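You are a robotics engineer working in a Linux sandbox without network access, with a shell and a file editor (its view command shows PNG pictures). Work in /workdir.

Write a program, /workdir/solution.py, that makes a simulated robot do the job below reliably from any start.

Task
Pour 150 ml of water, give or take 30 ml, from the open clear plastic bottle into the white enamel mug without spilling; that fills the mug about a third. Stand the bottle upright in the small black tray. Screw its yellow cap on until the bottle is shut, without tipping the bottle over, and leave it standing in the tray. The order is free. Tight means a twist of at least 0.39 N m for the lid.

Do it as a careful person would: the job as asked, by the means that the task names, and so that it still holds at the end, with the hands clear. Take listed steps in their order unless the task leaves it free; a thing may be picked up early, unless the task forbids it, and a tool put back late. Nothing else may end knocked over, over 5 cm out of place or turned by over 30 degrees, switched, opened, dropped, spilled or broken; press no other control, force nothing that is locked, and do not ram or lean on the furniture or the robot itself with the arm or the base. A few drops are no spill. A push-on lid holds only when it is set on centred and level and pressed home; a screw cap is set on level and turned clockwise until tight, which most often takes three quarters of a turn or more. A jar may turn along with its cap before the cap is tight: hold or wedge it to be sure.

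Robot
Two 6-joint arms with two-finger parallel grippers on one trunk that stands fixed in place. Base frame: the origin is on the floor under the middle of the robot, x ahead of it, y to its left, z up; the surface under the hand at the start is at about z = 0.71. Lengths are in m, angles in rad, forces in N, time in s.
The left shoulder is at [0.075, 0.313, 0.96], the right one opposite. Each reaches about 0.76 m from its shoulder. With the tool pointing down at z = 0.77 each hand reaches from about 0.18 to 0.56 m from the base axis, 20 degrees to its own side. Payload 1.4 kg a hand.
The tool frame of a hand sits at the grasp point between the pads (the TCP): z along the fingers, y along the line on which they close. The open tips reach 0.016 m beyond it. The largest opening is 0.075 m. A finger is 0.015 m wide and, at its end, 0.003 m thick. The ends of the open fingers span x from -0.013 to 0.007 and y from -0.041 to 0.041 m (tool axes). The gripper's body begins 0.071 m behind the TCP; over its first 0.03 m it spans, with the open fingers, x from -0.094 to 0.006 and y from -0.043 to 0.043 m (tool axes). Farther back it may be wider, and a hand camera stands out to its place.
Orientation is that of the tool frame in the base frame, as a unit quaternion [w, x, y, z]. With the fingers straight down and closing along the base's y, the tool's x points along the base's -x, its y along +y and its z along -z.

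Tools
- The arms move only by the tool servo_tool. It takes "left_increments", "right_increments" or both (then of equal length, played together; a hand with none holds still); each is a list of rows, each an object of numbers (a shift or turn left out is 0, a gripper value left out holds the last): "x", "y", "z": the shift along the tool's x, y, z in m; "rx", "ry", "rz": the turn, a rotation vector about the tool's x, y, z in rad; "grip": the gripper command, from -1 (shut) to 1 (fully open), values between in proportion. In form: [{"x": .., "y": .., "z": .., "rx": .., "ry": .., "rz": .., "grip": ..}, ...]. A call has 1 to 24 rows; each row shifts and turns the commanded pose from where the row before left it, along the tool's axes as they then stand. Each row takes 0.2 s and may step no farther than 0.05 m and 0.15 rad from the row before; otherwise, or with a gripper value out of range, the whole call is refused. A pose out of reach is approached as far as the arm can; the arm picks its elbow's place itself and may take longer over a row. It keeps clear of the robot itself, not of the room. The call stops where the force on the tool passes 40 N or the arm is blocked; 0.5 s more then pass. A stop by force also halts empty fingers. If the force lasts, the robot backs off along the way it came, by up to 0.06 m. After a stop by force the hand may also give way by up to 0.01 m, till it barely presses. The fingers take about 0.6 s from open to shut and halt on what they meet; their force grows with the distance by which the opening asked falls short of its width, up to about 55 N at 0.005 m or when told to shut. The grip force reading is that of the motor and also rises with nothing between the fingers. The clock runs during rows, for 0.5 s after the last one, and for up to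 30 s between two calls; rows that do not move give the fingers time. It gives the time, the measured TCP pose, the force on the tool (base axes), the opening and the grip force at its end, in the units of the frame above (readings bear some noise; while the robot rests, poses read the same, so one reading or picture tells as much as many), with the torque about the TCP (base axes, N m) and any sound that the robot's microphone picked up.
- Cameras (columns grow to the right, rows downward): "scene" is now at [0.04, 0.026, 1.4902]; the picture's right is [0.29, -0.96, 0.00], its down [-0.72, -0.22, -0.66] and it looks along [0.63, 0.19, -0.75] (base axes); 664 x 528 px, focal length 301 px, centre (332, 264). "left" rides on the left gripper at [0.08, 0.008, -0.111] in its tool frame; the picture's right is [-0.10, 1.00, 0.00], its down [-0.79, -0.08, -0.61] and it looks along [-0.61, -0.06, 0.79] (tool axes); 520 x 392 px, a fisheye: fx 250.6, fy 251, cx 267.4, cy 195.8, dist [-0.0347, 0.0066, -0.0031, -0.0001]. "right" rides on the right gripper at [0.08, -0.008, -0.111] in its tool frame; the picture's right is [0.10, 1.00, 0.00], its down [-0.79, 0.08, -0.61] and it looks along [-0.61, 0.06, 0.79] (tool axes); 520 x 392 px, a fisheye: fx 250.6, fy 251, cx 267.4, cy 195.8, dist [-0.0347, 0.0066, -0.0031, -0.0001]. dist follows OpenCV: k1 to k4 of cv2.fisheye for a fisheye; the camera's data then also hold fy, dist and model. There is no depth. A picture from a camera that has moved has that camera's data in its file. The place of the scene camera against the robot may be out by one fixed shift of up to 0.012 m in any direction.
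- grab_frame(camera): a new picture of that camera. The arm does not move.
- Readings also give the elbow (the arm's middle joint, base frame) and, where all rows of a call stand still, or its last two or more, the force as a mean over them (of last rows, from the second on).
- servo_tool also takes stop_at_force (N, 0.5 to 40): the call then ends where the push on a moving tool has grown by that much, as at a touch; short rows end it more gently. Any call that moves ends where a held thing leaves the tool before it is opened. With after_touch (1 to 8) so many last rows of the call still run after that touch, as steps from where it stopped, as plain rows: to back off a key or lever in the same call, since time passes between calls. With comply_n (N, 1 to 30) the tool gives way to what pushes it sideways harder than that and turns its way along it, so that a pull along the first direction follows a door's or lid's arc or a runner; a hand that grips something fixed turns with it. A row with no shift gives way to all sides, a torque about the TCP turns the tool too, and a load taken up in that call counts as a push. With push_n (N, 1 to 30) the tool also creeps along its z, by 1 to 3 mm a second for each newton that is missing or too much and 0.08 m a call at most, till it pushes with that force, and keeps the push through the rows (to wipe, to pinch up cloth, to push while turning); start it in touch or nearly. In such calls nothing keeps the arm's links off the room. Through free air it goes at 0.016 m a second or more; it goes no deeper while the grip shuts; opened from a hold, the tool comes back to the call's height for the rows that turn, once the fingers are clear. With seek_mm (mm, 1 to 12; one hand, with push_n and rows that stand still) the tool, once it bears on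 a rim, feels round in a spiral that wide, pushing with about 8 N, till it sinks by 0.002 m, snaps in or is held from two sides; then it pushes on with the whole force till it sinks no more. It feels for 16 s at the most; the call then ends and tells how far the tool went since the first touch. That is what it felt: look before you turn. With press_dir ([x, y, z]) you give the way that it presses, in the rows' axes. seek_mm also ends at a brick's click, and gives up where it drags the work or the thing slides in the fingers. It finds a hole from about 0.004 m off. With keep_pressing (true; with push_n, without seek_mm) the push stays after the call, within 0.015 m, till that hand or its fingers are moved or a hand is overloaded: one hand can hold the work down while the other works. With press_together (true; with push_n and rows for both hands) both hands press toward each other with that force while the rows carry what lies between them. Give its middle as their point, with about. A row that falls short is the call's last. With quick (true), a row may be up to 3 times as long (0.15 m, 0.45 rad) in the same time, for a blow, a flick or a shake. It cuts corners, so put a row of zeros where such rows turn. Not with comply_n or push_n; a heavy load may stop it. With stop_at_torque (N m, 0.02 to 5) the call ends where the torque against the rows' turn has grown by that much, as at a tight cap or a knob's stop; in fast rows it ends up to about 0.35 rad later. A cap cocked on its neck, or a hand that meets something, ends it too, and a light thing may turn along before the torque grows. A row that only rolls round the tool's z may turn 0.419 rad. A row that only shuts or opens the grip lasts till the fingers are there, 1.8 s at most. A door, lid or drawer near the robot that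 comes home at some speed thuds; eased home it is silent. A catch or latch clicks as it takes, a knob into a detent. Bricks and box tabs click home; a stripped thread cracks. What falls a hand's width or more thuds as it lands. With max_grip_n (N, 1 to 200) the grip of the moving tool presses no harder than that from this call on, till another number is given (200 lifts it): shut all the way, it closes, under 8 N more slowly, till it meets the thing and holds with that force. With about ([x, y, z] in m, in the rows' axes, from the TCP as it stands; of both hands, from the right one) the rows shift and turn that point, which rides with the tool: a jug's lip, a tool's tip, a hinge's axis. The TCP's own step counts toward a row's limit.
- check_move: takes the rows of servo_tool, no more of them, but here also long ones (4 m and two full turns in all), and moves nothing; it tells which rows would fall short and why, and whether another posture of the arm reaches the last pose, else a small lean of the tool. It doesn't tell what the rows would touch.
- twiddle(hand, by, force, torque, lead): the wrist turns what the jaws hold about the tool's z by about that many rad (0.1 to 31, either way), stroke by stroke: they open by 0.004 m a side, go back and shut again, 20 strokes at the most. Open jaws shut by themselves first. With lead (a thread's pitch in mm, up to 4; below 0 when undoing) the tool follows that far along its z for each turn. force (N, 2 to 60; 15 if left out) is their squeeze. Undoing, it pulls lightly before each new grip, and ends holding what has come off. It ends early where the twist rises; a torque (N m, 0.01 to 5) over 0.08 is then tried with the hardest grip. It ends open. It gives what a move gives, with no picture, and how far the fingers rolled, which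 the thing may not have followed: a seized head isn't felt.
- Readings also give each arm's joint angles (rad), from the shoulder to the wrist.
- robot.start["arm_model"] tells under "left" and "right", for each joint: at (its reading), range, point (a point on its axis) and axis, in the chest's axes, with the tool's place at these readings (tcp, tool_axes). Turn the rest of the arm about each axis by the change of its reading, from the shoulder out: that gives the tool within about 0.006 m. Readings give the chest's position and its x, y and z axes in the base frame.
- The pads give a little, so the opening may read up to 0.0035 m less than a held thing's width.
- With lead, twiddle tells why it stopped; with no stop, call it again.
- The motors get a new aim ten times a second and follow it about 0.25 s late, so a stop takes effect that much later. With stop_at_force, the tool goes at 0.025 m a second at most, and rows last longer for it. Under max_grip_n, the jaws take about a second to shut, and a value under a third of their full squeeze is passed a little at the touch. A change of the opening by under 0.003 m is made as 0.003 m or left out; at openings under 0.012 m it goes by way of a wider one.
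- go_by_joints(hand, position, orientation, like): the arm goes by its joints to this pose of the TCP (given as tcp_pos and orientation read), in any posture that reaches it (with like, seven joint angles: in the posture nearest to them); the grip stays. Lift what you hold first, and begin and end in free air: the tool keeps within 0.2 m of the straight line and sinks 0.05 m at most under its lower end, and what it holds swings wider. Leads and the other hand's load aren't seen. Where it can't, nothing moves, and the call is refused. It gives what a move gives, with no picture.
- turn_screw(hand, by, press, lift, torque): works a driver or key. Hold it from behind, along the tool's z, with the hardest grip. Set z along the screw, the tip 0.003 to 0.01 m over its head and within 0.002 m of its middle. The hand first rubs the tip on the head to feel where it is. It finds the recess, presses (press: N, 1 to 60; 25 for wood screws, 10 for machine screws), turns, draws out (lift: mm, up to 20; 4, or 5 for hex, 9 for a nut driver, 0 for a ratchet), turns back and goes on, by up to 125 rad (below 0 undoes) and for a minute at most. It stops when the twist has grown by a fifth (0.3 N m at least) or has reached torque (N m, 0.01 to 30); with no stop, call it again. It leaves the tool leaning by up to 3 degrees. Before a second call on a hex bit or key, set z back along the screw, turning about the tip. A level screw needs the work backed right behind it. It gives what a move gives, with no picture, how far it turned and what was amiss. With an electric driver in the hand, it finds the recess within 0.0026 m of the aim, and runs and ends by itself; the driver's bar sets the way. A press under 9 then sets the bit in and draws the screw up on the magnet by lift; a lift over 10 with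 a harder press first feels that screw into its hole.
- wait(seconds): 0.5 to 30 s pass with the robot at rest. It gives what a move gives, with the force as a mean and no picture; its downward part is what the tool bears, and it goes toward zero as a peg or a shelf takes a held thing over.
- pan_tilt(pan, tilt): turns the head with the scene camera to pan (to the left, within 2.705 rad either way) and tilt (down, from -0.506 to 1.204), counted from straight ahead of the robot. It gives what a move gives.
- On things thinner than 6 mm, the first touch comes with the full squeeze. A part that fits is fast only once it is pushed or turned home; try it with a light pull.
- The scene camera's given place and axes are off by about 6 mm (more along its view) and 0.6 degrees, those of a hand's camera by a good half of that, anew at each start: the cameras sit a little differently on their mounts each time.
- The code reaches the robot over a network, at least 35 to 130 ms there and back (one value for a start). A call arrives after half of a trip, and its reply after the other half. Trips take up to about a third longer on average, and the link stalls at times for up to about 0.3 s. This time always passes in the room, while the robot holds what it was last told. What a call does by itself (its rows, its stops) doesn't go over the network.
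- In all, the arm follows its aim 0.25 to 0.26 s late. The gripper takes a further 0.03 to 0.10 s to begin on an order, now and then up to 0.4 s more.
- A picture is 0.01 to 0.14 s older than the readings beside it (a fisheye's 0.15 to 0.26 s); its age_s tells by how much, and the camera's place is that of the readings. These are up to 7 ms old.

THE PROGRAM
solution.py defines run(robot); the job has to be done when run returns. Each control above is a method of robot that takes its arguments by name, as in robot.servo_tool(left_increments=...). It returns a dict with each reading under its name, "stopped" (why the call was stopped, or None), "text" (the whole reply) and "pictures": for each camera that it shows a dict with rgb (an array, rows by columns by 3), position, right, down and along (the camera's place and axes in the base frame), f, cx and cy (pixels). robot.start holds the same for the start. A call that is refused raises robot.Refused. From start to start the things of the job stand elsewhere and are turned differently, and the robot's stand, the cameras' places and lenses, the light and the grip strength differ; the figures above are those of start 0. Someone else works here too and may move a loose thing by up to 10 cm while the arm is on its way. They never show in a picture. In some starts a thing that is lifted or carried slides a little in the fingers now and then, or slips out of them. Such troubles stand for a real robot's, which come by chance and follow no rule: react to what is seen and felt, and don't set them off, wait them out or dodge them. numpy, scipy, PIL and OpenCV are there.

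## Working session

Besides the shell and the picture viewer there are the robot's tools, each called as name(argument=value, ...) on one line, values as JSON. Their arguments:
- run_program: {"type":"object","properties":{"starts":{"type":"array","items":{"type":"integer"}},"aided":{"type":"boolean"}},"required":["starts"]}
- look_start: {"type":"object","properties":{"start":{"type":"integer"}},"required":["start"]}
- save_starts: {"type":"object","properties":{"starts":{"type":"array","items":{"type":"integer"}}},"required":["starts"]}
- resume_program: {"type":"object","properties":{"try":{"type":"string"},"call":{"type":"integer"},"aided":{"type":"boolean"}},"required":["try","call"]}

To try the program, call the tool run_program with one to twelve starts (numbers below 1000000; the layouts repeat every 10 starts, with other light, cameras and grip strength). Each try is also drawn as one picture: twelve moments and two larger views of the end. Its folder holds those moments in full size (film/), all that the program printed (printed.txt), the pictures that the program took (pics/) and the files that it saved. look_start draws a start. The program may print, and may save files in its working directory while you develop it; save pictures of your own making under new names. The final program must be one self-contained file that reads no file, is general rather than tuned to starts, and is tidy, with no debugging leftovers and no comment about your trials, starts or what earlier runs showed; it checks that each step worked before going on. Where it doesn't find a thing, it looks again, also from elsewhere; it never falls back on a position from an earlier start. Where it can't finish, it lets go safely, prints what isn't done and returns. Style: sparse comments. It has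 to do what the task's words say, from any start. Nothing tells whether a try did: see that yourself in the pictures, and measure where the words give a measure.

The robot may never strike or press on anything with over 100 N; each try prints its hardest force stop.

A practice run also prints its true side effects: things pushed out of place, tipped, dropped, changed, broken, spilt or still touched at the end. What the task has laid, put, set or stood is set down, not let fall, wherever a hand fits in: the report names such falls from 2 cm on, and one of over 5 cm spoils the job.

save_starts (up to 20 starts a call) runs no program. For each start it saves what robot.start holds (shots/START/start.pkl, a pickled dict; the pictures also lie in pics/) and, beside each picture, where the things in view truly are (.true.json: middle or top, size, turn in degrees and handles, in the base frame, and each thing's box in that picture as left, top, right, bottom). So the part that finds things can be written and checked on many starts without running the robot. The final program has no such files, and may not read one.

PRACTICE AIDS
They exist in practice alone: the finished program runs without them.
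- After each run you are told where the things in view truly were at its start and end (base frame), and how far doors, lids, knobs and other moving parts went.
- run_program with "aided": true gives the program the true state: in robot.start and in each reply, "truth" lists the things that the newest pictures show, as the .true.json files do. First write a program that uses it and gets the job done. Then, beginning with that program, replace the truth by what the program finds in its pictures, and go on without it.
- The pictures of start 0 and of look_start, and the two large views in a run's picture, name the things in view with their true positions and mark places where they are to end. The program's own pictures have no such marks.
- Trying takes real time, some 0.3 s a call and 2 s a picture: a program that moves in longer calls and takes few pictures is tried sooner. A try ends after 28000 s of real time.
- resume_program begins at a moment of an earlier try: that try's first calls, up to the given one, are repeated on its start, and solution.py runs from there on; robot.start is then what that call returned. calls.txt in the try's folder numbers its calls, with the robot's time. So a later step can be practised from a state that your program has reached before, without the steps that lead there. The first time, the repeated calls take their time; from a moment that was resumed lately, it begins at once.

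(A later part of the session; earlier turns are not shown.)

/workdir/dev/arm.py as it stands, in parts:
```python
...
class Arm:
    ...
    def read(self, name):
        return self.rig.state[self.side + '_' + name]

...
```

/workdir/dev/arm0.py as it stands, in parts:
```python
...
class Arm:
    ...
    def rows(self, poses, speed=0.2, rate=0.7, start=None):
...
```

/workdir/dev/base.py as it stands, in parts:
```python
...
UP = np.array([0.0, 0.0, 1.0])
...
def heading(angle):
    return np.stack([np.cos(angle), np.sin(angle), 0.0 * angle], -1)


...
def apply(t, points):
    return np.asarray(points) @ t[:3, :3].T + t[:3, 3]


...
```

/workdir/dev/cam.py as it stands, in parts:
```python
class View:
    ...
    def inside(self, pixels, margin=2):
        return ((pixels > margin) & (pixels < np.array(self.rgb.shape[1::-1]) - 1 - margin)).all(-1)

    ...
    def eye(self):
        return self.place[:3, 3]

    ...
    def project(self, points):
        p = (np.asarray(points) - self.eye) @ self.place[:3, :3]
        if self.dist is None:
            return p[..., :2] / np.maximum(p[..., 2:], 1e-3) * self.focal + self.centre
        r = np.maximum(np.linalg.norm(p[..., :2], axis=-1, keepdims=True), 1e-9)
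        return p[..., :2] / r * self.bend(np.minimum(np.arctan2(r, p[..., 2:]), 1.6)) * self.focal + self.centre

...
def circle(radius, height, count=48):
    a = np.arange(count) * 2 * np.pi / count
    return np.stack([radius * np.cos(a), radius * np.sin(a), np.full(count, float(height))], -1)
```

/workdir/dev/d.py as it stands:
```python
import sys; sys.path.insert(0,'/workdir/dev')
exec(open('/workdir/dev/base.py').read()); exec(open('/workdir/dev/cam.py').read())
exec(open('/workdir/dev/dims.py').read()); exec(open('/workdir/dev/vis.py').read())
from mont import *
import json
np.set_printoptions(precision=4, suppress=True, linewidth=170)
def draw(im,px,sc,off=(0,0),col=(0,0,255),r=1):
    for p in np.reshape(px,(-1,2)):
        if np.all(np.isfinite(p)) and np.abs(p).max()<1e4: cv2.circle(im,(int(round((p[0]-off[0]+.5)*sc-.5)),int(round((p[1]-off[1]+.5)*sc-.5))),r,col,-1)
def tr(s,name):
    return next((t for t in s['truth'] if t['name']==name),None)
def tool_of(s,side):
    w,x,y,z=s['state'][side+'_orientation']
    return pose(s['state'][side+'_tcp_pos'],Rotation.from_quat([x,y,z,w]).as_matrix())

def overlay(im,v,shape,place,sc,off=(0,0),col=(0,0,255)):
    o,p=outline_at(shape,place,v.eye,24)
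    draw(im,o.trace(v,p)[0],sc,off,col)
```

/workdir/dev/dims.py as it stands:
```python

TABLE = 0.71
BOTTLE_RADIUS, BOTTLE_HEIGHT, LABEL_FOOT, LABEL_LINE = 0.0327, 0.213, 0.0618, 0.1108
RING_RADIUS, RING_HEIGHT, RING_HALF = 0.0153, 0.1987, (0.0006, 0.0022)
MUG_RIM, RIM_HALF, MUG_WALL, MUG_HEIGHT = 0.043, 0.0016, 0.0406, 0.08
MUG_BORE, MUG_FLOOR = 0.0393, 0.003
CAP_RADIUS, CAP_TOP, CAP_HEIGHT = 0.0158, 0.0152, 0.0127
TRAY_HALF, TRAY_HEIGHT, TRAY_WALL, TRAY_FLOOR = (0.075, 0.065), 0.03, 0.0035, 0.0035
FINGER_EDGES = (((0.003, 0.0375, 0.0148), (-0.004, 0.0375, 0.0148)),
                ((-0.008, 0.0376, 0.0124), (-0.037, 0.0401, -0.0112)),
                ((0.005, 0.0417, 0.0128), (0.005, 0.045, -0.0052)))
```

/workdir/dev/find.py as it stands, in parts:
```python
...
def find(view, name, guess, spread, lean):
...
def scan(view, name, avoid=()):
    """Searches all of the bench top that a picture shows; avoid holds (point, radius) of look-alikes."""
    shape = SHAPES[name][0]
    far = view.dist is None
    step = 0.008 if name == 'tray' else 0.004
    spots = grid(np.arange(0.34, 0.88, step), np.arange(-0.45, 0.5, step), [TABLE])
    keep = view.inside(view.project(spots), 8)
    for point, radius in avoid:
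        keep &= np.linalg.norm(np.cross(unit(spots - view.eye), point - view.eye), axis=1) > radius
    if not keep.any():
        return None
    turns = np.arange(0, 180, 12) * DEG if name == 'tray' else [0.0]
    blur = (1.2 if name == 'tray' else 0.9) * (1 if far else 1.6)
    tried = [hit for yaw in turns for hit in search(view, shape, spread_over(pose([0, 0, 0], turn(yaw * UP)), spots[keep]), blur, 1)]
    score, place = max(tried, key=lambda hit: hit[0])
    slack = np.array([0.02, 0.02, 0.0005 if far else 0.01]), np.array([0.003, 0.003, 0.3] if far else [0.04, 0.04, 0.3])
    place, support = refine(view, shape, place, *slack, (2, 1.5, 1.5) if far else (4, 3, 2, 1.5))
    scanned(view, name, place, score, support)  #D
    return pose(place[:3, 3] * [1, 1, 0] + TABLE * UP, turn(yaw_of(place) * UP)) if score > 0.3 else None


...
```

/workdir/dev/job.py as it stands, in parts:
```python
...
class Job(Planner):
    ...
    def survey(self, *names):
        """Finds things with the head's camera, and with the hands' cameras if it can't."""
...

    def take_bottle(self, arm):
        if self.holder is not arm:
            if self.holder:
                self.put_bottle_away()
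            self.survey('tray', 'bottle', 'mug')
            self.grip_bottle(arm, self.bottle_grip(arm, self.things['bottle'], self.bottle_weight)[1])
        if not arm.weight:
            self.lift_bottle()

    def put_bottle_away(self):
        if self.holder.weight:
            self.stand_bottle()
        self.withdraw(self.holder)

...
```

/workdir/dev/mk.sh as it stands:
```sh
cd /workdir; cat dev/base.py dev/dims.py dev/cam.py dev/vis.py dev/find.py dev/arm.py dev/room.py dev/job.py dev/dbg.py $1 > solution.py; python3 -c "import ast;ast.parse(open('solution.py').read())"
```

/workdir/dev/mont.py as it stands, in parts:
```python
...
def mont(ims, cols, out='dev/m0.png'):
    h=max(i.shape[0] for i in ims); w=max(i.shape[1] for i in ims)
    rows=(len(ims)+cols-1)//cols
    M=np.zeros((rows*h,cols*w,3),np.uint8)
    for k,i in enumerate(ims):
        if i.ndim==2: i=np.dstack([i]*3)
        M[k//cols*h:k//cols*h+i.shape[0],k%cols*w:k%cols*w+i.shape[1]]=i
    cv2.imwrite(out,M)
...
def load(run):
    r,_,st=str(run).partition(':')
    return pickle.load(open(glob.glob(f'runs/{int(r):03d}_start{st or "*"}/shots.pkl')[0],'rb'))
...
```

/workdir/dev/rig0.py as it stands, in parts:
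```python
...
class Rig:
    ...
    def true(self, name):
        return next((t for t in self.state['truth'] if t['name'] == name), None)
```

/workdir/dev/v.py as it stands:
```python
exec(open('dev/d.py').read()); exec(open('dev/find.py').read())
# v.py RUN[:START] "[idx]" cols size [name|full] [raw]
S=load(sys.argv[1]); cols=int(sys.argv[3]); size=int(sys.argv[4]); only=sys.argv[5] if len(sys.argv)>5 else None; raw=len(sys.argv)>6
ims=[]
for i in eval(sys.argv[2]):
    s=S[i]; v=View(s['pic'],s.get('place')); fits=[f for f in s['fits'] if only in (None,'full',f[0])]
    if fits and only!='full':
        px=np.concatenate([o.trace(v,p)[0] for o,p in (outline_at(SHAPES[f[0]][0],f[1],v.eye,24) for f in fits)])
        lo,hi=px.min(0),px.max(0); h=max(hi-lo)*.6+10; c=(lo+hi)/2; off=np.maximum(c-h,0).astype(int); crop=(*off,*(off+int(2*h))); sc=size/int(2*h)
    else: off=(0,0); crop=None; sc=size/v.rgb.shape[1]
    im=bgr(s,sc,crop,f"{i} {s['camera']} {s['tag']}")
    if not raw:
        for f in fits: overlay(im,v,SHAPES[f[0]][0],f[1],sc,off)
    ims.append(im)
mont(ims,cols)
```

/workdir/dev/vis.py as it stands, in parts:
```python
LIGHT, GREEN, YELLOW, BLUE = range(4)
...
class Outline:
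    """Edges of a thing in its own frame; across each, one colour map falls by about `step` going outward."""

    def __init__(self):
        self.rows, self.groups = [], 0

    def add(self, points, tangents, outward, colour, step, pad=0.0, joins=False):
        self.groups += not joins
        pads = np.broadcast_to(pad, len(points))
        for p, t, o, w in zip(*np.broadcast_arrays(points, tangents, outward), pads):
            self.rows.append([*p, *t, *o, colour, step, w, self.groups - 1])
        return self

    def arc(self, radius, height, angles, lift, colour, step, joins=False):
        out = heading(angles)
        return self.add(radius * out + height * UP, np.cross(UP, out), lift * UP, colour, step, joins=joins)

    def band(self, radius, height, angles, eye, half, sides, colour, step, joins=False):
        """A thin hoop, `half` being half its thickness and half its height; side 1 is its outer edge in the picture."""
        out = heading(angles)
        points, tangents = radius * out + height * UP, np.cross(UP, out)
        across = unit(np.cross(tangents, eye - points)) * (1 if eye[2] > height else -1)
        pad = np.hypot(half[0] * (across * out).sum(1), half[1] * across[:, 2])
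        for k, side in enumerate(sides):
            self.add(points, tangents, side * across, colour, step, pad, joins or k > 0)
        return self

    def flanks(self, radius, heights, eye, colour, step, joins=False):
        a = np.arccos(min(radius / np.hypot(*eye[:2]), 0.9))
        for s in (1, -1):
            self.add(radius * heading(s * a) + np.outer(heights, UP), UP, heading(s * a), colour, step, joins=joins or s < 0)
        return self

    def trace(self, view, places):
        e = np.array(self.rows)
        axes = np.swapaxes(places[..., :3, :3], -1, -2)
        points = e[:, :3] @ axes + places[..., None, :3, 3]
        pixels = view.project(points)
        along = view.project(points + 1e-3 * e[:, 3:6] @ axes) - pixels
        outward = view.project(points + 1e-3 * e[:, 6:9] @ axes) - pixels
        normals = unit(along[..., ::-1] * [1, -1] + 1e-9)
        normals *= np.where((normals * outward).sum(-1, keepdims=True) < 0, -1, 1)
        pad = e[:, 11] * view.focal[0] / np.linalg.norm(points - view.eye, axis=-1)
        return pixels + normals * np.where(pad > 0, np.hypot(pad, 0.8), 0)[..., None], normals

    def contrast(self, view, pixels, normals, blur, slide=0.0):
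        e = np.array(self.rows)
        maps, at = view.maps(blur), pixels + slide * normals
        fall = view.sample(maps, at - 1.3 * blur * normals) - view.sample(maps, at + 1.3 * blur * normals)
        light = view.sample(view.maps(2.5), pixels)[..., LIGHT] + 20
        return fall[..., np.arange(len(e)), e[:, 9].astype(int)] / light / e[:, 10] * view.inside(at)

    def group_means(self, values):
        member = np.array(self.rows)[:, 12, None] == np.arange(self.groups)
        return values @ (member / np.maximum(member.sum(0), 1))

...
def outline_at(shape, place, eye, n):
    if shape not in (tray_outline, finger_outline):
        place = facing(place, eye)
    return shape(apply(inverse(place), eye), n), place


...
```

View /workdir/dev/m0.png

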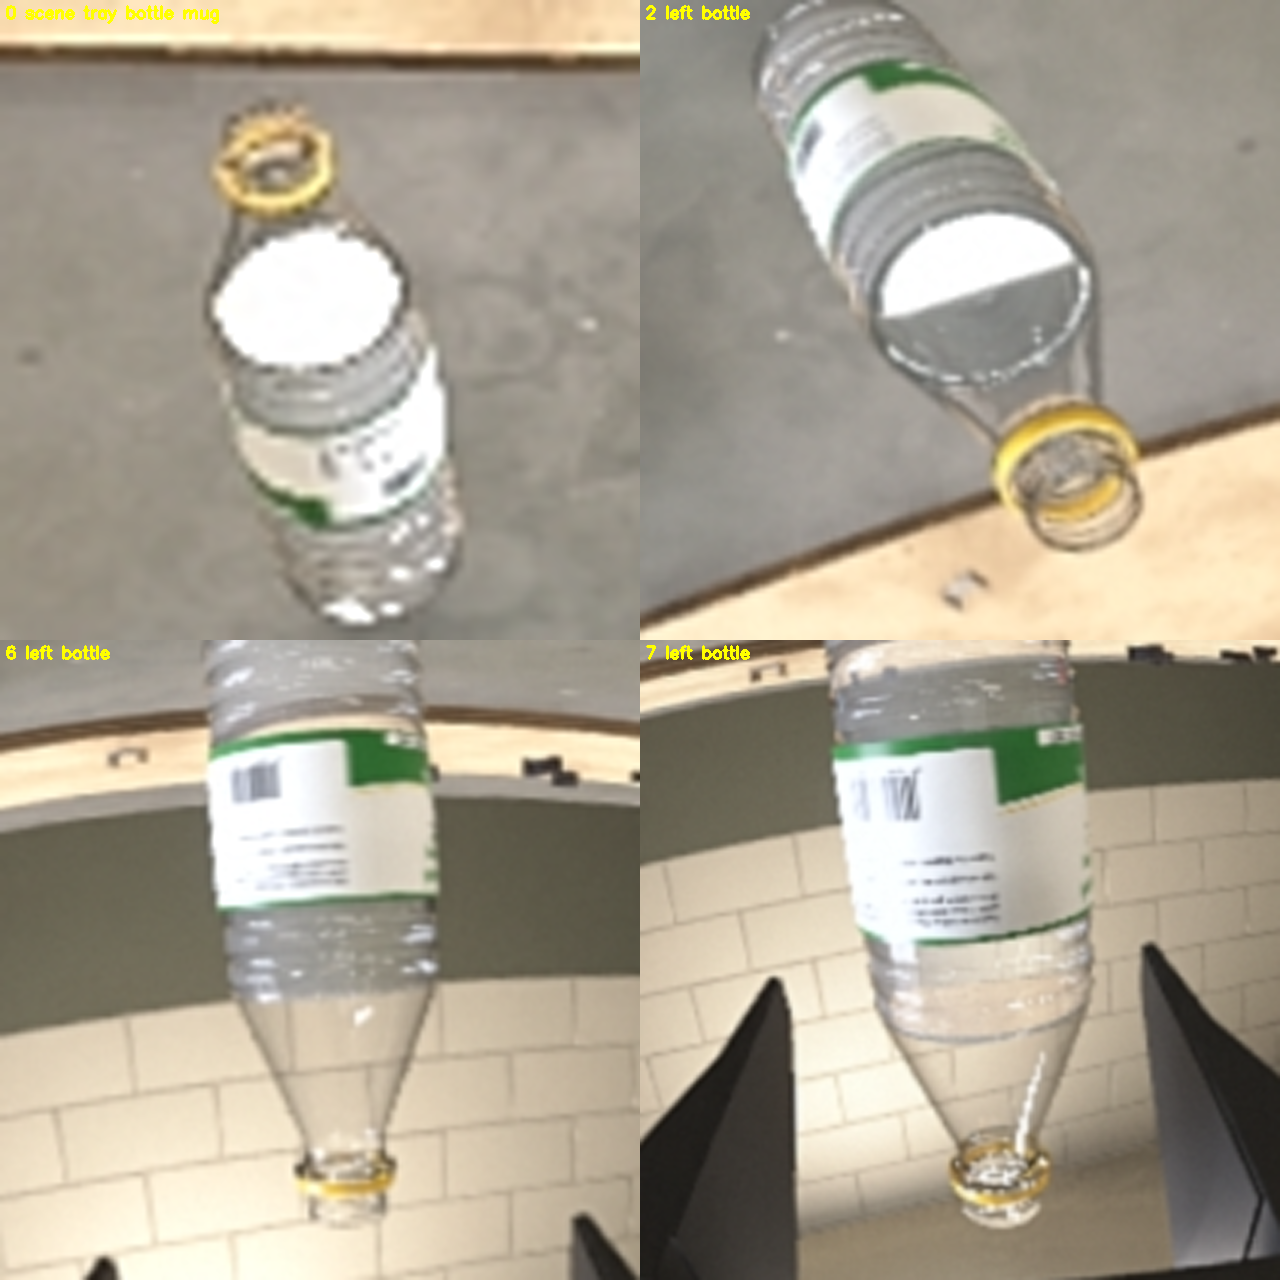

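```bash
cd /workdir; python3 - <<'E'
import re
s=open('dev/vis.py').read()
s=s.replace('''    """Edges of a thing in its own frame; across each, one colour map falls by about `step` going outward."""
''','''    """Edges of a thing in its own frame. Cues {colour map: step}: going outward, one of them falls by about its step."""
''')
s=s.replace('''    def add(self, points, tangents, outward, colour, step, pad=0.0, joins=False):
        self.groups += not joins
        pads = np.broadcast_to(pad, len(points))
        for p, t, o, w in zip(*np.broadcast_arrays(points, tangents, outward), pads):
            self.rows.append([*p, *t, *o, colour, step, w, self.groups - 1])
        return self

    def arc(self, radius, height, angles, lift, colour, step, joins=False):
        out = heading(angles)
        return self.add(radius * out + height * UP, np.cross(UP, out), lift * UP, colour, step, joins=joins)

    def band(self, radius, height, angles, eye, half, sides, colour, step, joins=False):''','''    def add(self, points, tangents, outward, cues, pad=0.0, joins=False):
        self.groups += not joins
        gains = [1 / cues.get(colour, np.inf) for colour in range(4)]
        for p, t, o, w in zip(*np.broadcast_arrays(points, tangents, outward), np.broadcast_to(pad, len(points))):
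            self.rows.append([*p, *t, *o, w, self.groups - 1, *gains])
        return self

    def arc(self, radius, height, angles, lift, cues, joins=False):
        out = heading(angles)
        return self.add(radius * out + height * UP, np.cross(UP, out), lift * UP, cues, joins=joins)

    def band(self, radius, height, angles, eye, half, sides, cues, joins=False):''')
s=s.replace("side * across, colour, step, pad, joins or k > 0)","side * across, cues, pad, joins or k > 0)")
s=s.replace("def flanks(self, radius, heights, eye, colour, step, joins=False):","def flanks(self, radius, heights, eye, cues, joins=False):")
s=s.replace("heading(s * a), colour, step, joins=joins or s < 0)","heading(s * a), cues, joins=joins or s < 0)")
s=s.replace("pad = e[:, 11] *","pad = e[:, 9] *")
s=s.replace('''        e = np.array(self.rows)
        maps, at =''','''        gains = np.array(self.rows)[:, 11:]
        maps, at =''')
s=s.replace("return fall[..., np.arange(len(e)), e[:, 9].astype(int)] / light / e[:, 10] * view.inside(at)","return np.where(gains == 0, -np.inf, fall * gains).max(-1) / light * view.inside(at)")
s=s.replace("np.array(self.rows)[:, 12, None]","np.array(self.rows)[:, 10, None]")
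s=re.sub(r"\b(LIGHT|GREEN|YELLOW|BLUE), (-?0\.\d+)",r"{\1: \2}",s)
s=s.replace('''    o = (o or Outline()).arc(BOTTLE_RADIUS, LABEL_FOOT, near, -1, {GREEN: 0.2})
    o.band(BOTTLE_RADIUS, LABEL_LINE, near[::2], eye, (0, 0.0007), (1, -1), {GREEN: 0.1}, joins=True)
    return o.flanks(BOTTLE_RADIUS, np.linspace(LABEL_FOOT + 0.021, LABEL_LINE - 0.004, n // 2), eye, {LIGHT: 0.25})
''','''    o = (o or Outline()).arc(BOTTLE_RADIUS, LABEL_FOOT, near, -1, {GREEN: 0.12})
    o.band(BOTTLE_RADIUS, LABEL_LINE, near, eye, (0, 0.0007), (1 if eye[2] > LABEL_LINE else -1,), {GREEN: 0.1, LIGHT: -0.25}, joins=True)
    heights = np.linspace(LABEL_FOOT + 0.002, LABEL_LINE - 0.004, n // 2)
    return o.flanks(BOTTLE_RADIUS, heights, eye, {LIGHT: 0.25, BLUE: 0.06, GREEN: 0.12})
''')
open('dev/vis.py','w').write(s)
E
grep -n "LIGHT\b" dev/vis.py | head -30; cat dev/t8.py; ls shots shots/0
```

```text
3:LIGHT, GREEN, YELLOW, BLUE = range(4)
61:        light = view.sample(view.maps(2.5), pixels)[..., LIGHT] + 20
92:    o.band(BOTTLE_RADIUS, LABEL_LINE, near, eye, (0, 0.0007), (1 if eye[2] > LABEL_LINE else -1,), {GREEN: 0.1, LIGHT: -0.25}, joins=True)
94:    return o.flanks(BOTTLE_RADIUS, heights, eye, {LIGHT: 0.25, BLUE: 0.06, GREEN: 0.12})
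103:    o = Outline().band(*rim, around(n), eye, (RIM_HALF, RIM_HALF), (-1,), {LIGHT: -0.25})
104:    o.band(*rim, spaced(1.0, n // 2), eye, (RIM_HALF, RIM_HALF), (1,), {LIGHT: -0.25}, joins=True)
106:    return o.flanks(MUG_WALL, np.linspace(0.02, 0.055, n // 4 + 1), eye, {LIGHT: 0.2})
122:            o.add(line + half * out, along, out, {LIGHT: -0.3})
123:            o.add(line + half * out + TRAY_HEIGHT * UP, along, UP, {LIGHT: -0.3}, joins=True)
125:            o.add(line + (half - TRAY_WALL) * out + TRAY_FLOOR * UP, along, -out, {LIGHT: -0.3})
126:            o.add(line + (half - TRAY_WALL) * out + TRAY_HEIGHT * UP, along, UP, {LIGHT: -0.3}, joins=True)
134:            o.add(np.linspace(a, b, n // 2), unit(b - a), [0, side * mirror[1], 0], {LIGHT: -0.3}, joins=joins)
src=open('dev/t6.py').read().split("if __name__")[0]; exec(src)
S=load(4); ims=[]
SOLIDS['m0']=((.0446,.08),)
for i in (21,25,29,33,37,41,45):
    s=S[i]; T=shifted(tool_of(s,'right'),[0.0005,0.0072,0.001]); m=tr(s,'enamel mug')
    M=pose(np.array(m['centre'][:2]+[TABLE])-.0153*heading(m['yaw']*DEG))
    B=placed(T,hand_balls(.06)); g=[gap_to(b[None],'m0',M) for b in B]
    print(i,m['centre'],m['yaw'],np.argmin(g),round(min(g)*1000,1), B[np.argmin(g)])
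S=load(5)
for i in (0,2,4,7,11,13):
    s=S[i]; v=View(s['pic']); T=tool_of(s,'right'); w=s['state']['right_gripper_width']
    c=v.project(apply(T,[-.03,0,-.06])); off=(max(int(c[0])-130,0),max(int(c[1])-100,0))
    im=bgr(s,2.4,(off[0],off[1],off[0]+260,off[1]+200))
    for b in arm_balls(R.base,T,w)[:36]:
        p=(v.project(b[:3])-off)*2.4; cv2.circle(im,(int(p[0]),int(p[1])),int(b[3]/np.linalg.norm(b[:3]-v.eye)*250*2.4),(0,0,255),1)
    ims.append(im)
mont(ims,3)
shots:
0
1
10
11
12
13
14
15
16
17
18
19
2
3
4
5
6
7
8
9

shots/0:
pics
start.pkl
```

```bash
cd /workdir; cat > dev/lib.py <<'E'
exec(open('/workdir/dev/d.py').read())
for f in ('find','arm','room'): exec(open(f'/workdir/dev/{f}.py').read())
LAST={}
def found(view,name,place,support,guess,strayed): LAST.update(place=place,support=support,strayed=strayed)
def scanned(view,name,place,score,support): LAST.update(place=place,support=support,score=score)
def gauged(view,profile,heights,level,contrast): LAST.update(profile=profile,heights=heights,level=level,contrast=contrast)
def note(*a): print(*a)
NAMES = dict(bottle='water bottle', label='water bottle', ring='water bottle', mug='enamel mug', cap='lid', tray='small tray')
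np.set_printoptions(precision=2, suppress=True, linewidth=170)
E
cat > dev/t9.py <<'E'
exec(open('/workdir/dev/lib.py').read())
import pickle,glob
for k in range(20):
    st=pickle.load(open(f'shots/{k}/start.pkl','rb')); v=View(st['pictures']['scene'])
    T={t['name']:t for t in json.load(open(glob.glob(f'shots/{k}/pics/*scene.true.json')[0]))['things']} if 0 else None
    j=json.load(open(glob.glob(f'shots/{k}/pics/*scene.true.json')[0])); j=j if isinstance(j,list) else j['things']
    T={t['name']:t for t in j}; out=f'{k:2d}'; al=[]
    for name in ('bottle','tray','mug','cap'):
        scan(v,name,al if name=='cap' else ()); t=T.get(NAMES[name]); p=LAST['place']
        if name=='bottle': al.append((apply(p,RING_HEIGHT*UP),.025))
        if name=='mug': al.append((apply(p,.04*UP),.04))
        e=np.linalg.norm(p[:2,3]-t['centre'][:2])*1000 if t else -1
        out+=f" | {name} {LAST['score']:.2f} e{e:.0f} {LAST['support']}"
    print(out)
E
time python3 dev/t9.py
cat > dev/t10.py <<'E'
exec(open('/workdir/dev/lib.py').read())
S=load(sys.argv[1])
for i in eval(sys.argv[2]):
    s=S[i]; v=View(s['pic'],s.get('place'))
    for name,place,guess in s['fits']:
        if guess is None: continue
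        find(v,name,guess,float(sys.argv[3]),.03); print(i,name,(LAST['place'][:3,3]-place[:3,3])*1000,LAST['support'])
E
python3 dev/t10.py 016 "[6,7]" 0.03
```

```text
 0 | bottle 0.45 e1 [0.57 0.47 0.58] | tray 0.41 e2 [0.86 1.   1.   0.99] | mug 0.46 e13 [0.63 0.54 0.92] | cap 0.78 e1 [0.97 1.   0.78]
 1 | bottle 0.54 e10 [0.51 0.77 0.86] | tray 0.46 e9 [1.   0.23 1.   0.91] | mug 0.51 e24 [0.71 0.56 0.86] | cap 0.86 e-1 [1. 1. 1.]
 2 | bottle 0.50 e18 [0.81 0.53 0.72] | tray 0.30 e277 [0.33 0.11 0.   0.16] | mug 0.54 e27 [0.61 0.66 0.83] | cap 0.86 e19 [1. 1. 1.]
 3 | bottle 0.43 e23 [0.39 0.48 0.61] | tray 0.59 e17 [0.95 0.42 1.   0.42] | mug 0.48 e24 [0.43 0.38 0.83] | cap 0.79 e-1 [0.99 0.95 0.93]
 4 | bottle 0.41 e18 [0.31 0.45 0.76] | tray 0.48 e13 [1.   0.55 1.   0.5 ] | mug 0.54 e26 [0.65 0.64 0.84] | cap 0.83 e-1 [1.   1.   0.98]
 5 | bottle 0.42 e3 [0.25 0.63 0.53] | tray 0.51 e3 [0.19 0.96 0.99 0.99] | mug 0.41 e15 [0.54 0.48 0.86] | cap 0.84 e2 [1. 1. 1.]
 6 | bottle 0.56 e20 [0.75 0.76 0.92] | tray 0.50 e21 [1.   0.46 1.   0.46] | mug 0.53 e29 [0.75 0.64 0.74] | cap 0.78 e25 [1.   1.   0.83]
 7 | bottle 0.36 e8 [0.41 0.48 0.69] | tray 0.56 e13 [0.97 1.   0.08 1.  ] | mug 0.37 e9 [0.54 0.55 0.86] | cap 0.71 e-1 [0.92 1.   0.48]
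 8 | bottle 0.51 e12 [0.7  0.72 0.6 ] | tray 0.38 e10 [1.   0.75 1.   0.19] | mug 0.45 e19 [0.6  0.66 0.86] | cap 0.83 e-1 [1. 1. 1.]
 9 | bottle 0.46 e17 [0.5  0.43 0.62] | tray 0.31 e355 [0.34 0.11 0.08 0.02] | mug 0.41 e20 [0.54 0.48 0.89] | cap 0.82 e-1 [0.99 1.   0.93]
10 | bottle 0.50 e11 [0.66 0.57 0.67] | tray 0.39 e6 [0.89 1.   1.   1.  ] | mug 0.55 e21 [0.75 0.72 0.94] | cap 0.83 e8 [1.   1.   0.96]
11 | bottle 0.35 e598 [0.1  0.46 0.31] | tray 0.40 e26 [1.   0.17 1.   1.  ] | mug 0.45 e40 [0.61 0.56 0.88] | cap 0.80 e-1 [0.99 1.   0.82]
12 | bottle 0.47 e3 [0.47 0.48 0.47] | tray 0.45 e5 [0.55 1.   0.96 1.  ] | mug 0.53 e16 [0.79 0.66 0.81] | cap 0.81 e4 [1.   1.   0.98]
13 | bottle 0.50 e14 [0.39 0.48 0.72] | tray 0.66 e9 [1.   0.56 1.   0.99] | mug 0.57 e23 [0.59 0.69 0.93] | cap 0.82 e-1 [1.   0.97 0.98]
14 | bottle 0.40 e18 [0.22 0.37 0.74] | tray 0.43 e10 [1.   0.07 1.   0.46] | mug 0.22 e328 [0.25 0.1  0.07] | cap 0.85 e-1 [1. 1. 1.]
15 | bottle 0.50 e10 [0.31 0.64 0.71] | tray 0.44 e11 [0.26 0.98 0.98 0.98] | mug 0.39 e19 [0.5  0.23 0.85] | cap 0.77 e15 [0.89 0.96 0.83]
16 | bottle 0.36 e12 [0.11 0.64 0.59] | tray 0.37 e17 [1.   0.14 1.   0.49] | mug 0.49 e27 [0.64 0.44 0.76] | cap 0.82 e13 [1.   1.   0.96]
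17 | bottle 0.46 e13 [0.39 0.43 0.7 ] | tray 0.49 e4 [0.79 0.99 0.39 1.  ] | mug 0.37 e14 [0.55 0.5  0.87] | cap 0.77 e-1 [0.96 0.88 0.89]
18 | bottle 0.53 e6 [0.72 0.66 0.56] | tray 0.32 e322 [0.36 0.25 0.42 0.14] | mug 0.47 e9 [0.56 0.52 0.84] | cap 0.84 e6 [1. 1. 1.]
19 | bottle 0.47 e21 [0.53 0.45 0.57] | tray 0.56 e16 [0.28 0.87 0.5  1.  ] | mug 0.44 e30 [0.55 0.48 0.86] | cap 0.79 e-1 [0.94 0.98 0.89]
6 bottle [ 2.64 -0.53  0.01] [0.36 0.91 0.97]
7 bottle [2.5  0.01 0.21] [0.39 0.78 0.74]
real	0m53.651s
user	0m53.362s
sys	0m0.455s
```

```bash
cd /workdir; cat > dev/t9b.py <<'E'
exec(open('/workdir/dev/lib.py').read())
import pickle,glob
ims=[]
for k in (1,3,4,7,8,9):
    st=pickle.load(open(f'shots/{k}/start.pkl','rb')); v=View(st['pictures']['scene']); al=[]
    for name in ('bottle','mug','cap'):
        scan(v,name,al if name=='cap' else ()); p=LAST['place']
        if name=='bottle': al.append((apply(p,RING_HEIGHT*UP),.025))
        if name=='mug': al.append((apply(p,.04*UP),.04))
    print(k,p[:3,3]*1000)
    im=cv2.resize(v.rgb[60:300,200:560,::-1],None,fx=1.7,fy=1.7); c=(v.project(p[:3,3])-[200,60])*1.7; cv2.circle(im,(int(c[0]),int(c[1])),16,(0,0,255),1); ims.append(im)
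mont(ims,2)
E
python3 dev/t9b.py
```

```text
1 [666.8   89.89 709.99]
3 [693.67  72.9  710.  ]
4 [684.33 -62.92 710.  ]
7 [674.53  68.07 710.01]
8 [682.3   30.62 709.99]
9 [684.09  78.83 710.  ]
```

View /workdir/dev/m0.png

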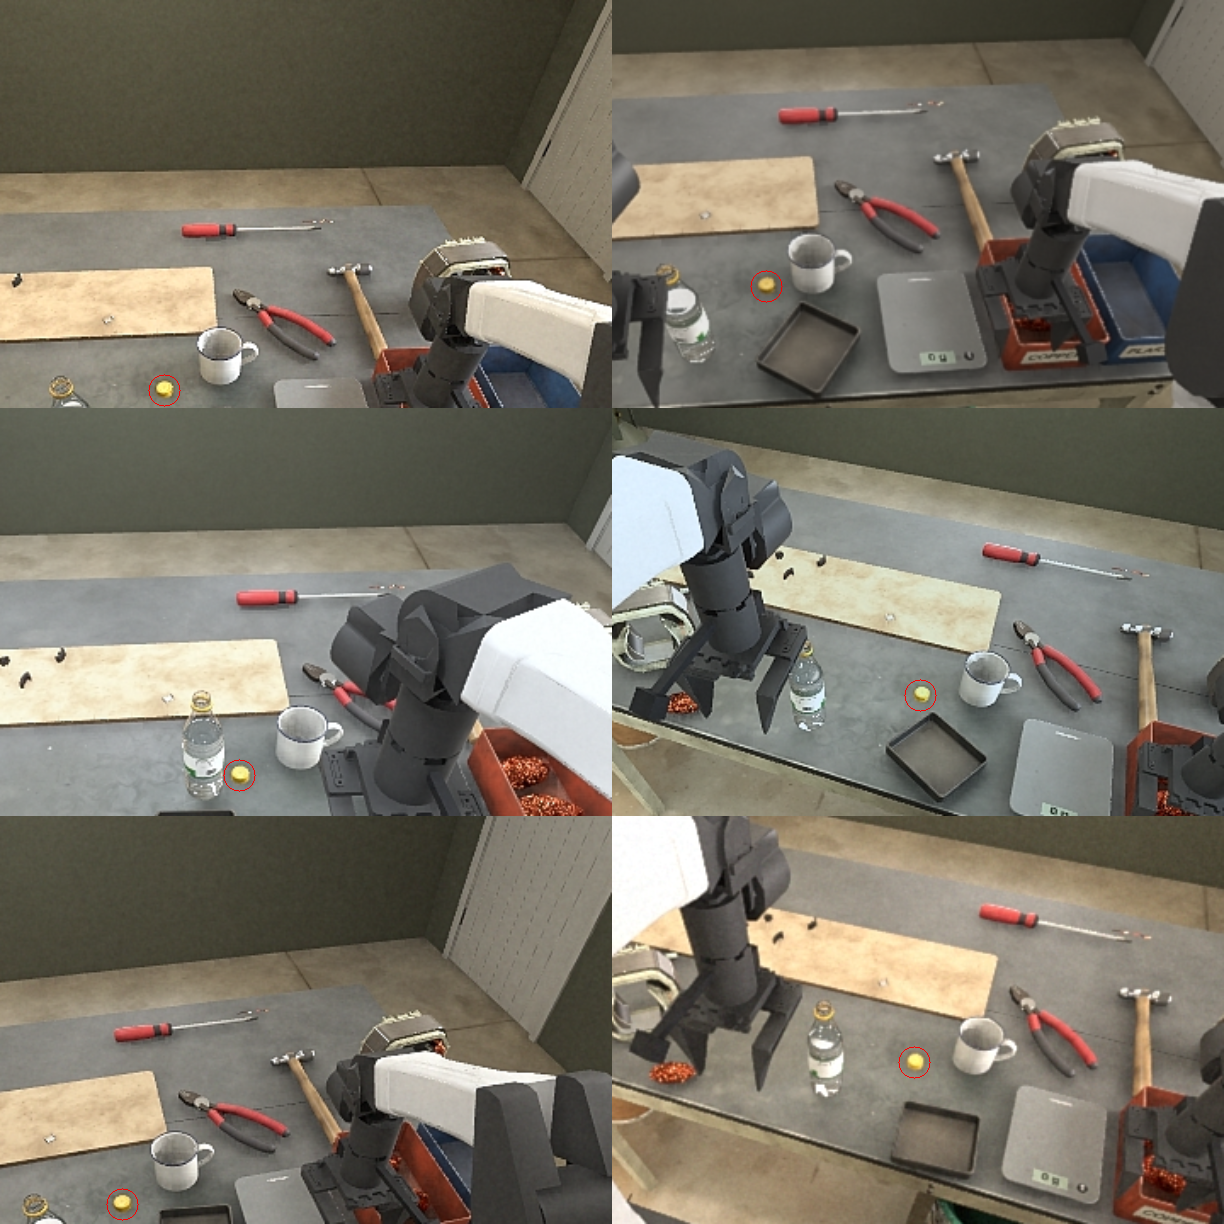

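```bash
cd /workdir; sed -i 's/if score > 0.3 else None/if score > 0.3 and support.mean() > 0.4 else None/' dev/find.py; cat > dev/t11.py <<'E'
exec(open('/workdir/dev/lib.py').read())
S=load(16); ims=[]
for i in (2,6,7):
    s=S[i]; v=View(s['pic'],s.get('place')); place=s['fits'][0][1]
    if i>2: find(v,'bottle',place,.01,.03); place=LAST['place']
    c=v.project(apply(place,RING_HEIGHT*UP)); off=(c-25).astype(int)
    for raw in (1,0):
        im=bgr(s,8,(*off,*(off+50)))
        if not raw: overlay(im,v,ring_outline,place,8,off)
        ims.append(im)
    o,p=outline_at(ring_outline,place,v.eye,24); px,n=o.trace(v,p); print(o.contrast(v,px,n,.7))
mont(ims[::2]+ims[1::2],3)
E
python3 dev/t11.py
```

```text
[0.83 0.95 1.16 1.06 0.97 0.96 1.04 1.16 1.17 1.03 0.84 0.7  0.15 0.56 0.83 0.9  0.98 1.   1.08 1.12 1.03 0.88 0.52 0.11 1.14 0.99 0.82 0.53 0.33 0.31 0.82 1.15 1.36
 1.34]
[0.31 0.49 0.72 0.73 0.61 0.55 0.67 0.67 0.34 0.25 0.4  0.35 0.15 0.48 0.7  0.71 0.68 0.68 0.83 0.8  0.37 0.3  0.47 0.38 0.31 0.4  0.48 0.55 0.62 0.31 0.39 0.46 0.52
 0.57]
[ 0.47  0.57  0.55  0.51  0.42  0.6   0.7   0.9   0.57  0.3   0.41  0.55  0.26  0.49  0.48  0.52  0.56  0.66  0.8   0.97  0.53  0.31  0.38  0.3   0.92  0.75  0.58  0.33
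  0.09 -0.06  0.2   0.5   0.69  0.76]
```

View /workdir/dev/m0.png

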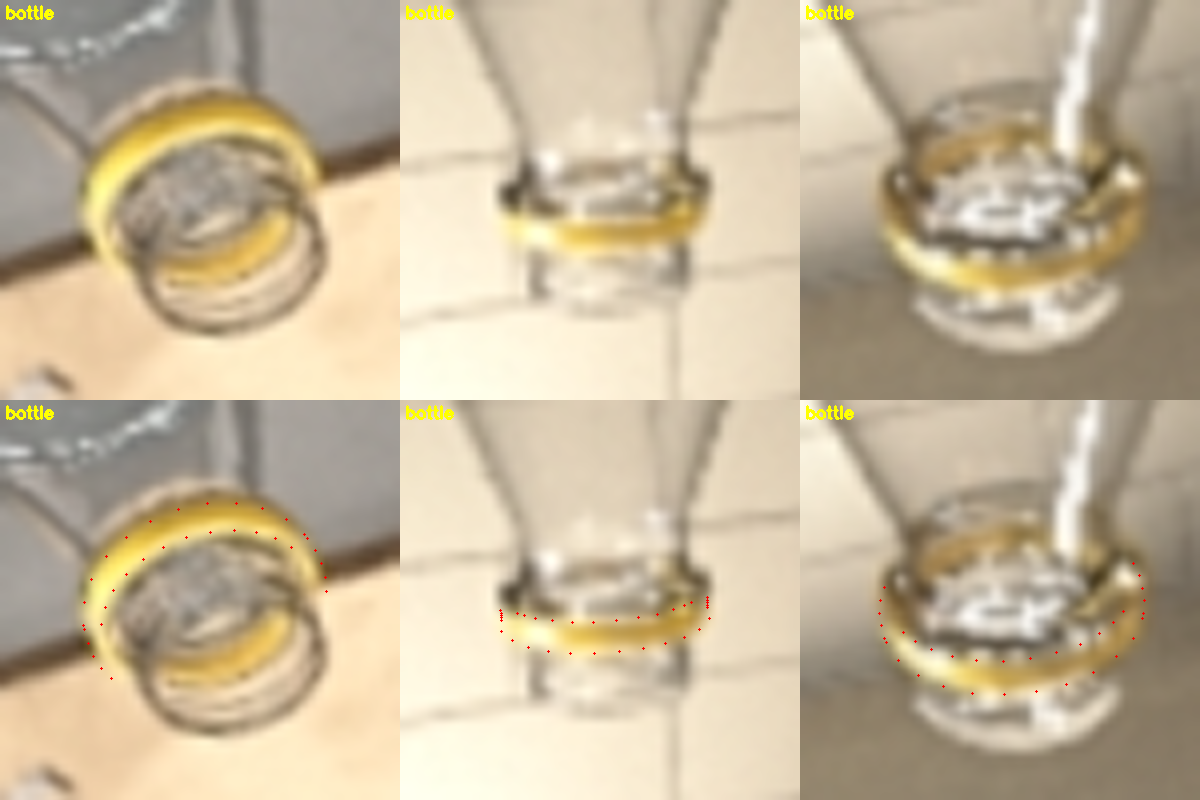

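```bash
cd /workdir; python3 - <<'E'
s=open('dev/vis.py').read()
s=s.replace("RING_HALF, (1, -1), {YELLOW: 0.25})","RING_HALF, (1, -1), {YELLOW: 0.18})").replace("{YELLOW: 0.15}","{YELLOW: 0.13}")
open('dev/vis.py','w').write(s)
s=open('dev/job.py').read()
s=s.replace('''    def take_bottle(self, arm):
        if self.holder is not arm:
            if self.holder:
                self.put_bottle_away()
            self.survey('tray', 'bottle', 'mug')
''','''    def take_bottle(self, arm):
        if self.holder is not arm:
            if self.holder:
                self.put_bottle_away()
                self.survey('tray', 'bottle', 'mug')
''')
open('dev/job.py','w').write(s)
E
sh dev/mk.sh
```

```text
(no output)
```

run_program(starts=[0], aided=true)

```text
start 0: the program crashed; ended at 32 s after 19 calls; force stops 0; side effects: water bottle is still touched; picture: runs/017_start0/film.png
truly, at the start (base frame, m): water bottle middle [0.539, 0.193, 0.816], turned -158.0 degrees; enamel mug middle [0.624, -0.088, 0.75], turned -89.0 degrees; small tray middle [0.489, -0.07, 0.725], turned 99.0 degrees; scrap scale tare button middle [0.429, -0.32, 0.729], slid to -0.0 (shut 0.0, open 0.002); scrap scale middle [0.515, -0.265, 0.719], turned -90.0 degrees; finished copper bundle middle [0.5, -0.46, 0.737], turned -105.0 degrees; copper bin middle [0.52, -0.455, 0.752], turned -90.0 degrees; finished copper bundle middle [0.585, -0.45, 0.737], turned -80.0 degrees; copper wire ball middle [0.421, 0.487, 0.728], turned -62.0 degrees; plain winding frame middle [0.5, 0.581, 0.791], turned -53.0 degrees; plastic bin middle [0.52, -0.625, 0.752], turned -90.0 degrees; nearly stripped stator middle [0.533, 0.606, 0.791], turned -53.0 degrees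; pliers handle middle [0.769, -0.212, 0.721], turned to 0.0 degrees (shut 0.0, open 32.0); copper wire middle [0.557, 0.544, 0.771]; terminal winding frame middle [0.566, 0.631, 0.792], turned -53.0 degrees; lid middle [0.62, 0.03, 0.716], turned -90.0 degrees
truly, at the end (base frame, m): water bottle middle [0.51, 0.199, 0.917], turned -158.0 degrees; enamel mug middle [0.624, -0.088, 0.75], turned -89.0 degrees; small tray middle [0.489, -0.07, 0.725], turned 99.0 degrees; lid middle [0.62, 0.03, 0.716], turned -90.0 degrees; scrap scale tare button middle [0.429, -0.32, 0.729], slid to -0.0 (shut 0.0, open 0.002); finished copper bundle middle [0.5, -0.46, 0.737], turned -105.0 degrees; copper bin middle [0.52, -0.455, 0.752], turned -90.0 degrees; spring clip middle [0.813, 0.158, 0.726], turned -60.0 degrees; copper wire ball middle [0.421, 0.487, 0.728], turned -62.0 degrees; scrap scale middle [0.515, -0.265, 0.719], turned -90.0 degrees; copper wire middle [0.557, 0.544, 0.771]; finished copper bundle middle [0.585, -0.45, 0.737], turned -80.0 degrees; plain winding frame middle [0.5, 0.581, 0.791], turned -53.0 degrees; plastic bin middle [0.52, -0.625, 0.752], turned -90.0 degrees; nearly stripped stator middle [0.533, 0.606, 0.791], turned -53.0 degrees; terminal winding frame middle [0.566, 0.631, 0.792], turned -53.0 degrees
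truly, parts that move: scrap scale tare button slides from 0 (shut) to 2 (open) mm: -0 at the start, -0 to -0 on the way, -0 at the end; pliers handle turns from 0 (shut) to 32 (open) degrees: 0 at the start, 0 to 0 on the way, 0 at the end
 mount left [-5.17  0.37  6.64] [0.95 1.   1.   1.  ]
 mount right [1.69 2.31 2.9 ] [1.   0.98 0.24 0.33]
[8s c4 p0]   scan tray [486.52 -70.07] score 0.35 [0.47 1.   1.   1.  ] err [-2.48 -0.07]
[8s c4 p0]   scan bottle [537.26 193.49] score 0.51 [0.86 0.46 0.64] err [-1.74  0.49]
[8s c4 p0]   scan mug [623.72 -73.32] score 0.48 [0.65 0.54 0.93] err [-0.28 14.68]
[8s c4 p0] plans [('left', np.float64(0.028), np.float64(0.019)), ('right', np.float64(-0.005), np.float64(0.02))]
[19s c8 p1]   bottle [543.63 190.63 831.08] moved [ 6.37 -2.86 -8.92] sup [0.42 0.9  0.97] stray 0.2
[22s c11 p2]   bottle [545.13 191.95 834.31] moved [1.49 1.32 3.23] sup [0.58 0.76 0.68] stray 0.2
[27s c16 p3]   label [544.33 194.93 795.17] moved [-0.35  2.1   0.84] sup [0.78 0.67] stray 0.2
[29s c17 p3] gripped left [549.3 195.2 810.4] err [ 0.58  1.66 -1.9 ] W -0.27 lead 3 w 0.06
[32s c19 p3] lifted left [520.1 200.  912. ] err [ 0.13 -1.49  1.6 ] W 4.45 lead 26 w 0.06
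Traceback (most recent call last):
  File "solution.py", line 1202, in run
    job.fill_mug()
    ~~~~~~~~~~~~^^
  File "solution.py", line 996, in fill_mug
    self.pour_water(arm, self.other(arm))
    ~~~~~~~~~~~~~~~^^^^^^^^^^^^^^^^^^^^^^
  File "solution.py", line 1002, in pour_water
    self.carry_upright(pouring(mug[:3, 3], yaw, side, 0)[:3, 3], yaw)
    ~~~~~~~~~~~~~~~~~~^^^^^^^^^^^^^^^^^^^^^^^^^^^^^^^^^^^^^^^^^^^^^^^
  File "solution.py", line 932, in carry_upright
    self.carry(*[shifted(here, rise * UP)] * (rise > 0.03), pose(foot, turn(yaw * UP)), speed=0.12, rate=0.5)
                ~~~~~~~~~~~~~~~~~~~~~~~~~~~^~~~~~~~~~~~~~~
TypeError: can't multiply sequence by non-int of type 'numpy.bool'
```

```bash
cd /workdir; sed -i 's/\* (rise > 0.03), pose/* int(rise > 0.03), pose/' dev/job.py; sh dev/mk.sh
```

```text
(no output)
```

run_program(starts=[0], aided=true)

```text
start 0: the program crashed; ended at 55 s after 37 calls; force stops 0; side effects: water bottle is still touched; picture: runs/018_start0/film.png
truly, at the start (base frame, m): water bottle middle [0.539, 0.193, 0.816], turned -158.0 degrees; enamel mug middle [0.624, -0.088, 0.75], turned -89.0 degrees; small tray middle [0.489, -0.07, 0.725], turned 99.0 degrees; scrap scale tare button middle [0.429, -0.32, 0.729], slid to -0.0 (shut 0.0, open 0.002); scrap scale middle [0.515, -0.265, 0.719], turned -90.0 degrees; finished copper bundle middle [0.5, -0.46, 0.737], turned -105.0 degrees; copper bin middle [0.52, -0.455, 0.752], turned -90.0 degrees; finished copper bundle middle [0.585, -0.45, 0.737], turned -80.0 degrees; copper wire ball middle [0.421, 0.487, 0.728], turned -62.0 degrees; plain winding frame middle [0.5, 0.581, 0.791], turned -53.0 degrees; plastic bin middle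 [0.52, -0.625, 0.752], turned -90.0 degrees; nearly stripped stator middle [0.533, 0.606, 0.791], turned -53.0 degrees; pliers handle middle [0.769, -0.212, 0.721], turned to 0.0 degrees (shut 0.0, open 32.0); copper wire middle [0.557, 0.544, 0.771]; terminal winding frame middle [0.566, 0.631, 0.792], turned -53.0 degrees; lid middle [0.62, 0.03, 0.716], turned -90.0 degrees
truly, at the end (base frame, m): water bottle middle [0.641, 0.036, 0.904], turned 179.0 degrees; enamel mug middle [0.624, -0.088, 0.75], turned -89.0 degrees; small tray middle [0.489, -0.07, 0.725], turned 99.0 degrees; lid middle [0.62, 0.03, 0.716], turned -90.0 degrees; spring clip middle [0.813, 0.158, 0.726], turned -60.0 degrees; pliers handle middle [0.769, -0.212, 0.721], turned to 0.0 degrees (shut 0.0, open 32.0); scrap scale middle [0.515, -0.265, 0.719], turned -90.0 degrees; combination pliers middle [0.815, -0.222, 0.72], turned -138.0 degrees; scrap scale tare button middle [0.429, -0.32, 0.729], slid to -0.0 (shut 0.0, open 0.002); finished copper bundle middle [0.585, -0.45, 0.737], turned -80.0 degrees; copper bin middle [0.52, -0.455, 0.752], turned -90.0 degrees; finished copper bundle middle [0.5, -0.46, 0.737], turned -105.0 degrees
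truly, parts that move: scrap scale tare button slides from 0 (shut) to 2 (open) mm: -0 at the start, -0 to -0 on the way, -0 at the end; pliers handle turns from 0 (shut) to 32 (open) degrees: 0 at the start, 0 to 0 on the way, 0 at the end
 scan tray [486.54 -70.15] score 0.32 [0.46 1.   1.   1.  ] err [-2.46 -0.15]
[8s c4 p0]   scan bottle [537.69 193.68] score 0.52 [0.87 0.48 0.68] err [-1.31  0.68]
[8s c4 p0]   scan mug [623.69 -73.33] score 0.48 [0.65 0.57 0.86] err [-0.31 14.67]
[8s c4 p0] plans [('left', np.float64(0.028), np.float64(0.019)), ('right', np.float64(-0.005), np.float64(0.02))]
[20s c8 p1]   bottle [543.38 189.87 831.04] moved [ 5.69 -3.81 -8.96] sup [0.53 0.9  0.96] stray 0.2
[23s c11 p2]   bottle [545.37 191.72 834.19] moved [1.99 1.85 3.14] sup [0.62 0.76 0.66] stray 0.2
[29s c18 p3]   label [544.   195.26 795.24] moved [-0.89  2.75  1.04] sup [0.85 0.57] stray 0.3
[32s c23 p4]   label [543.45 193.79 795.13] moved [-0.55 -1.48 -0.11] sup [0.84 0.72] stray 0.1
[34s c24 p4] gripped left [548.7 196.3 815.7] err [0.14 0.19 2.61] W -0.68 lead 6 w 0.0598
[37s c26 p4] lifted left [519.6 202.7 916.2] err [0.25 0.17 0.5 ] W 3.85 lead 27 w 0.0598
[46s c30 p5] mount right [2.   2.27 2.95] [0.72 0.26 0.96 0.4 ]
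[46s c30 p5]   mug [629.18 -68.03 790.7 ] moved [ 3.22  6.13 10.7 ] sup [0.7  0.94 0.83] stray 0.3
[50s c33 p6] mount right [-8.51  1.92 -3.03] [0.32 0.   0.59 0.73]
[50s c33 p6]   ring [ 624.3   -27.35 1011.05] moved [-9.16 -3.63 12.97] sup [0.63] stray 0.4
[50s c33 p6]   mug [628.78 -67.52 790.58] moved [-0.39  0.51 -0.12] sup [0.71 0.9  0.83] stray 0.1
[50s c33 p6] tilt 40.0 read 39.7 true 38 lip [ -7.44  20.49 293.48] true [  1.7   32.57 293.23] skew [-9.16 -3.63 12.97] W 4.26 lead 37
[53s c36 p7] mount right [2.02 2.22 2.85] [0.58 0.25 0.84 0.41]
[53s c36 p7]   ring [634.62 -33.67 978.18] moved [ 1.48  2.15 -0.31] sup [0.44] stray 0.1
[53s c36 p7]   mug [628.55 -67.71 790.68] moved [-0.62  0.33 -0.02] sup [0.72 0.89 0.85] stray 0.1
[53s c36 p7] tilt 50.0 read 49.9 true 48 lip [  1.78  12.15 257.45] true [ 10.39  23.55 257.97] skew [-9.16 -3.63 12.97] W 3.85 lead 34
Traceback (most recent call last):
  File "solution.py", line 1202, in run
    job.fill_mug()
    ~~~~~~~~~~~~^^
  File "solution.py", line 996, in fill_mug
    self.pour_water(arm, self.other(arm))
    ~~~~~~~~~~~~~~~^^^^^^^^^^^^^^^^^^^^^^
  File "solution.py", line 1032, in pour_water
    raise Trouble('cannot see the mouth of the bottle')
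<run_path>.Trouble: cannot see the mouth of the bottle
```

```bash
cd /workdir; python3 dev/v.py 018 "[0,5,6,7]" 2 700 full
```

```text
(no output)
```

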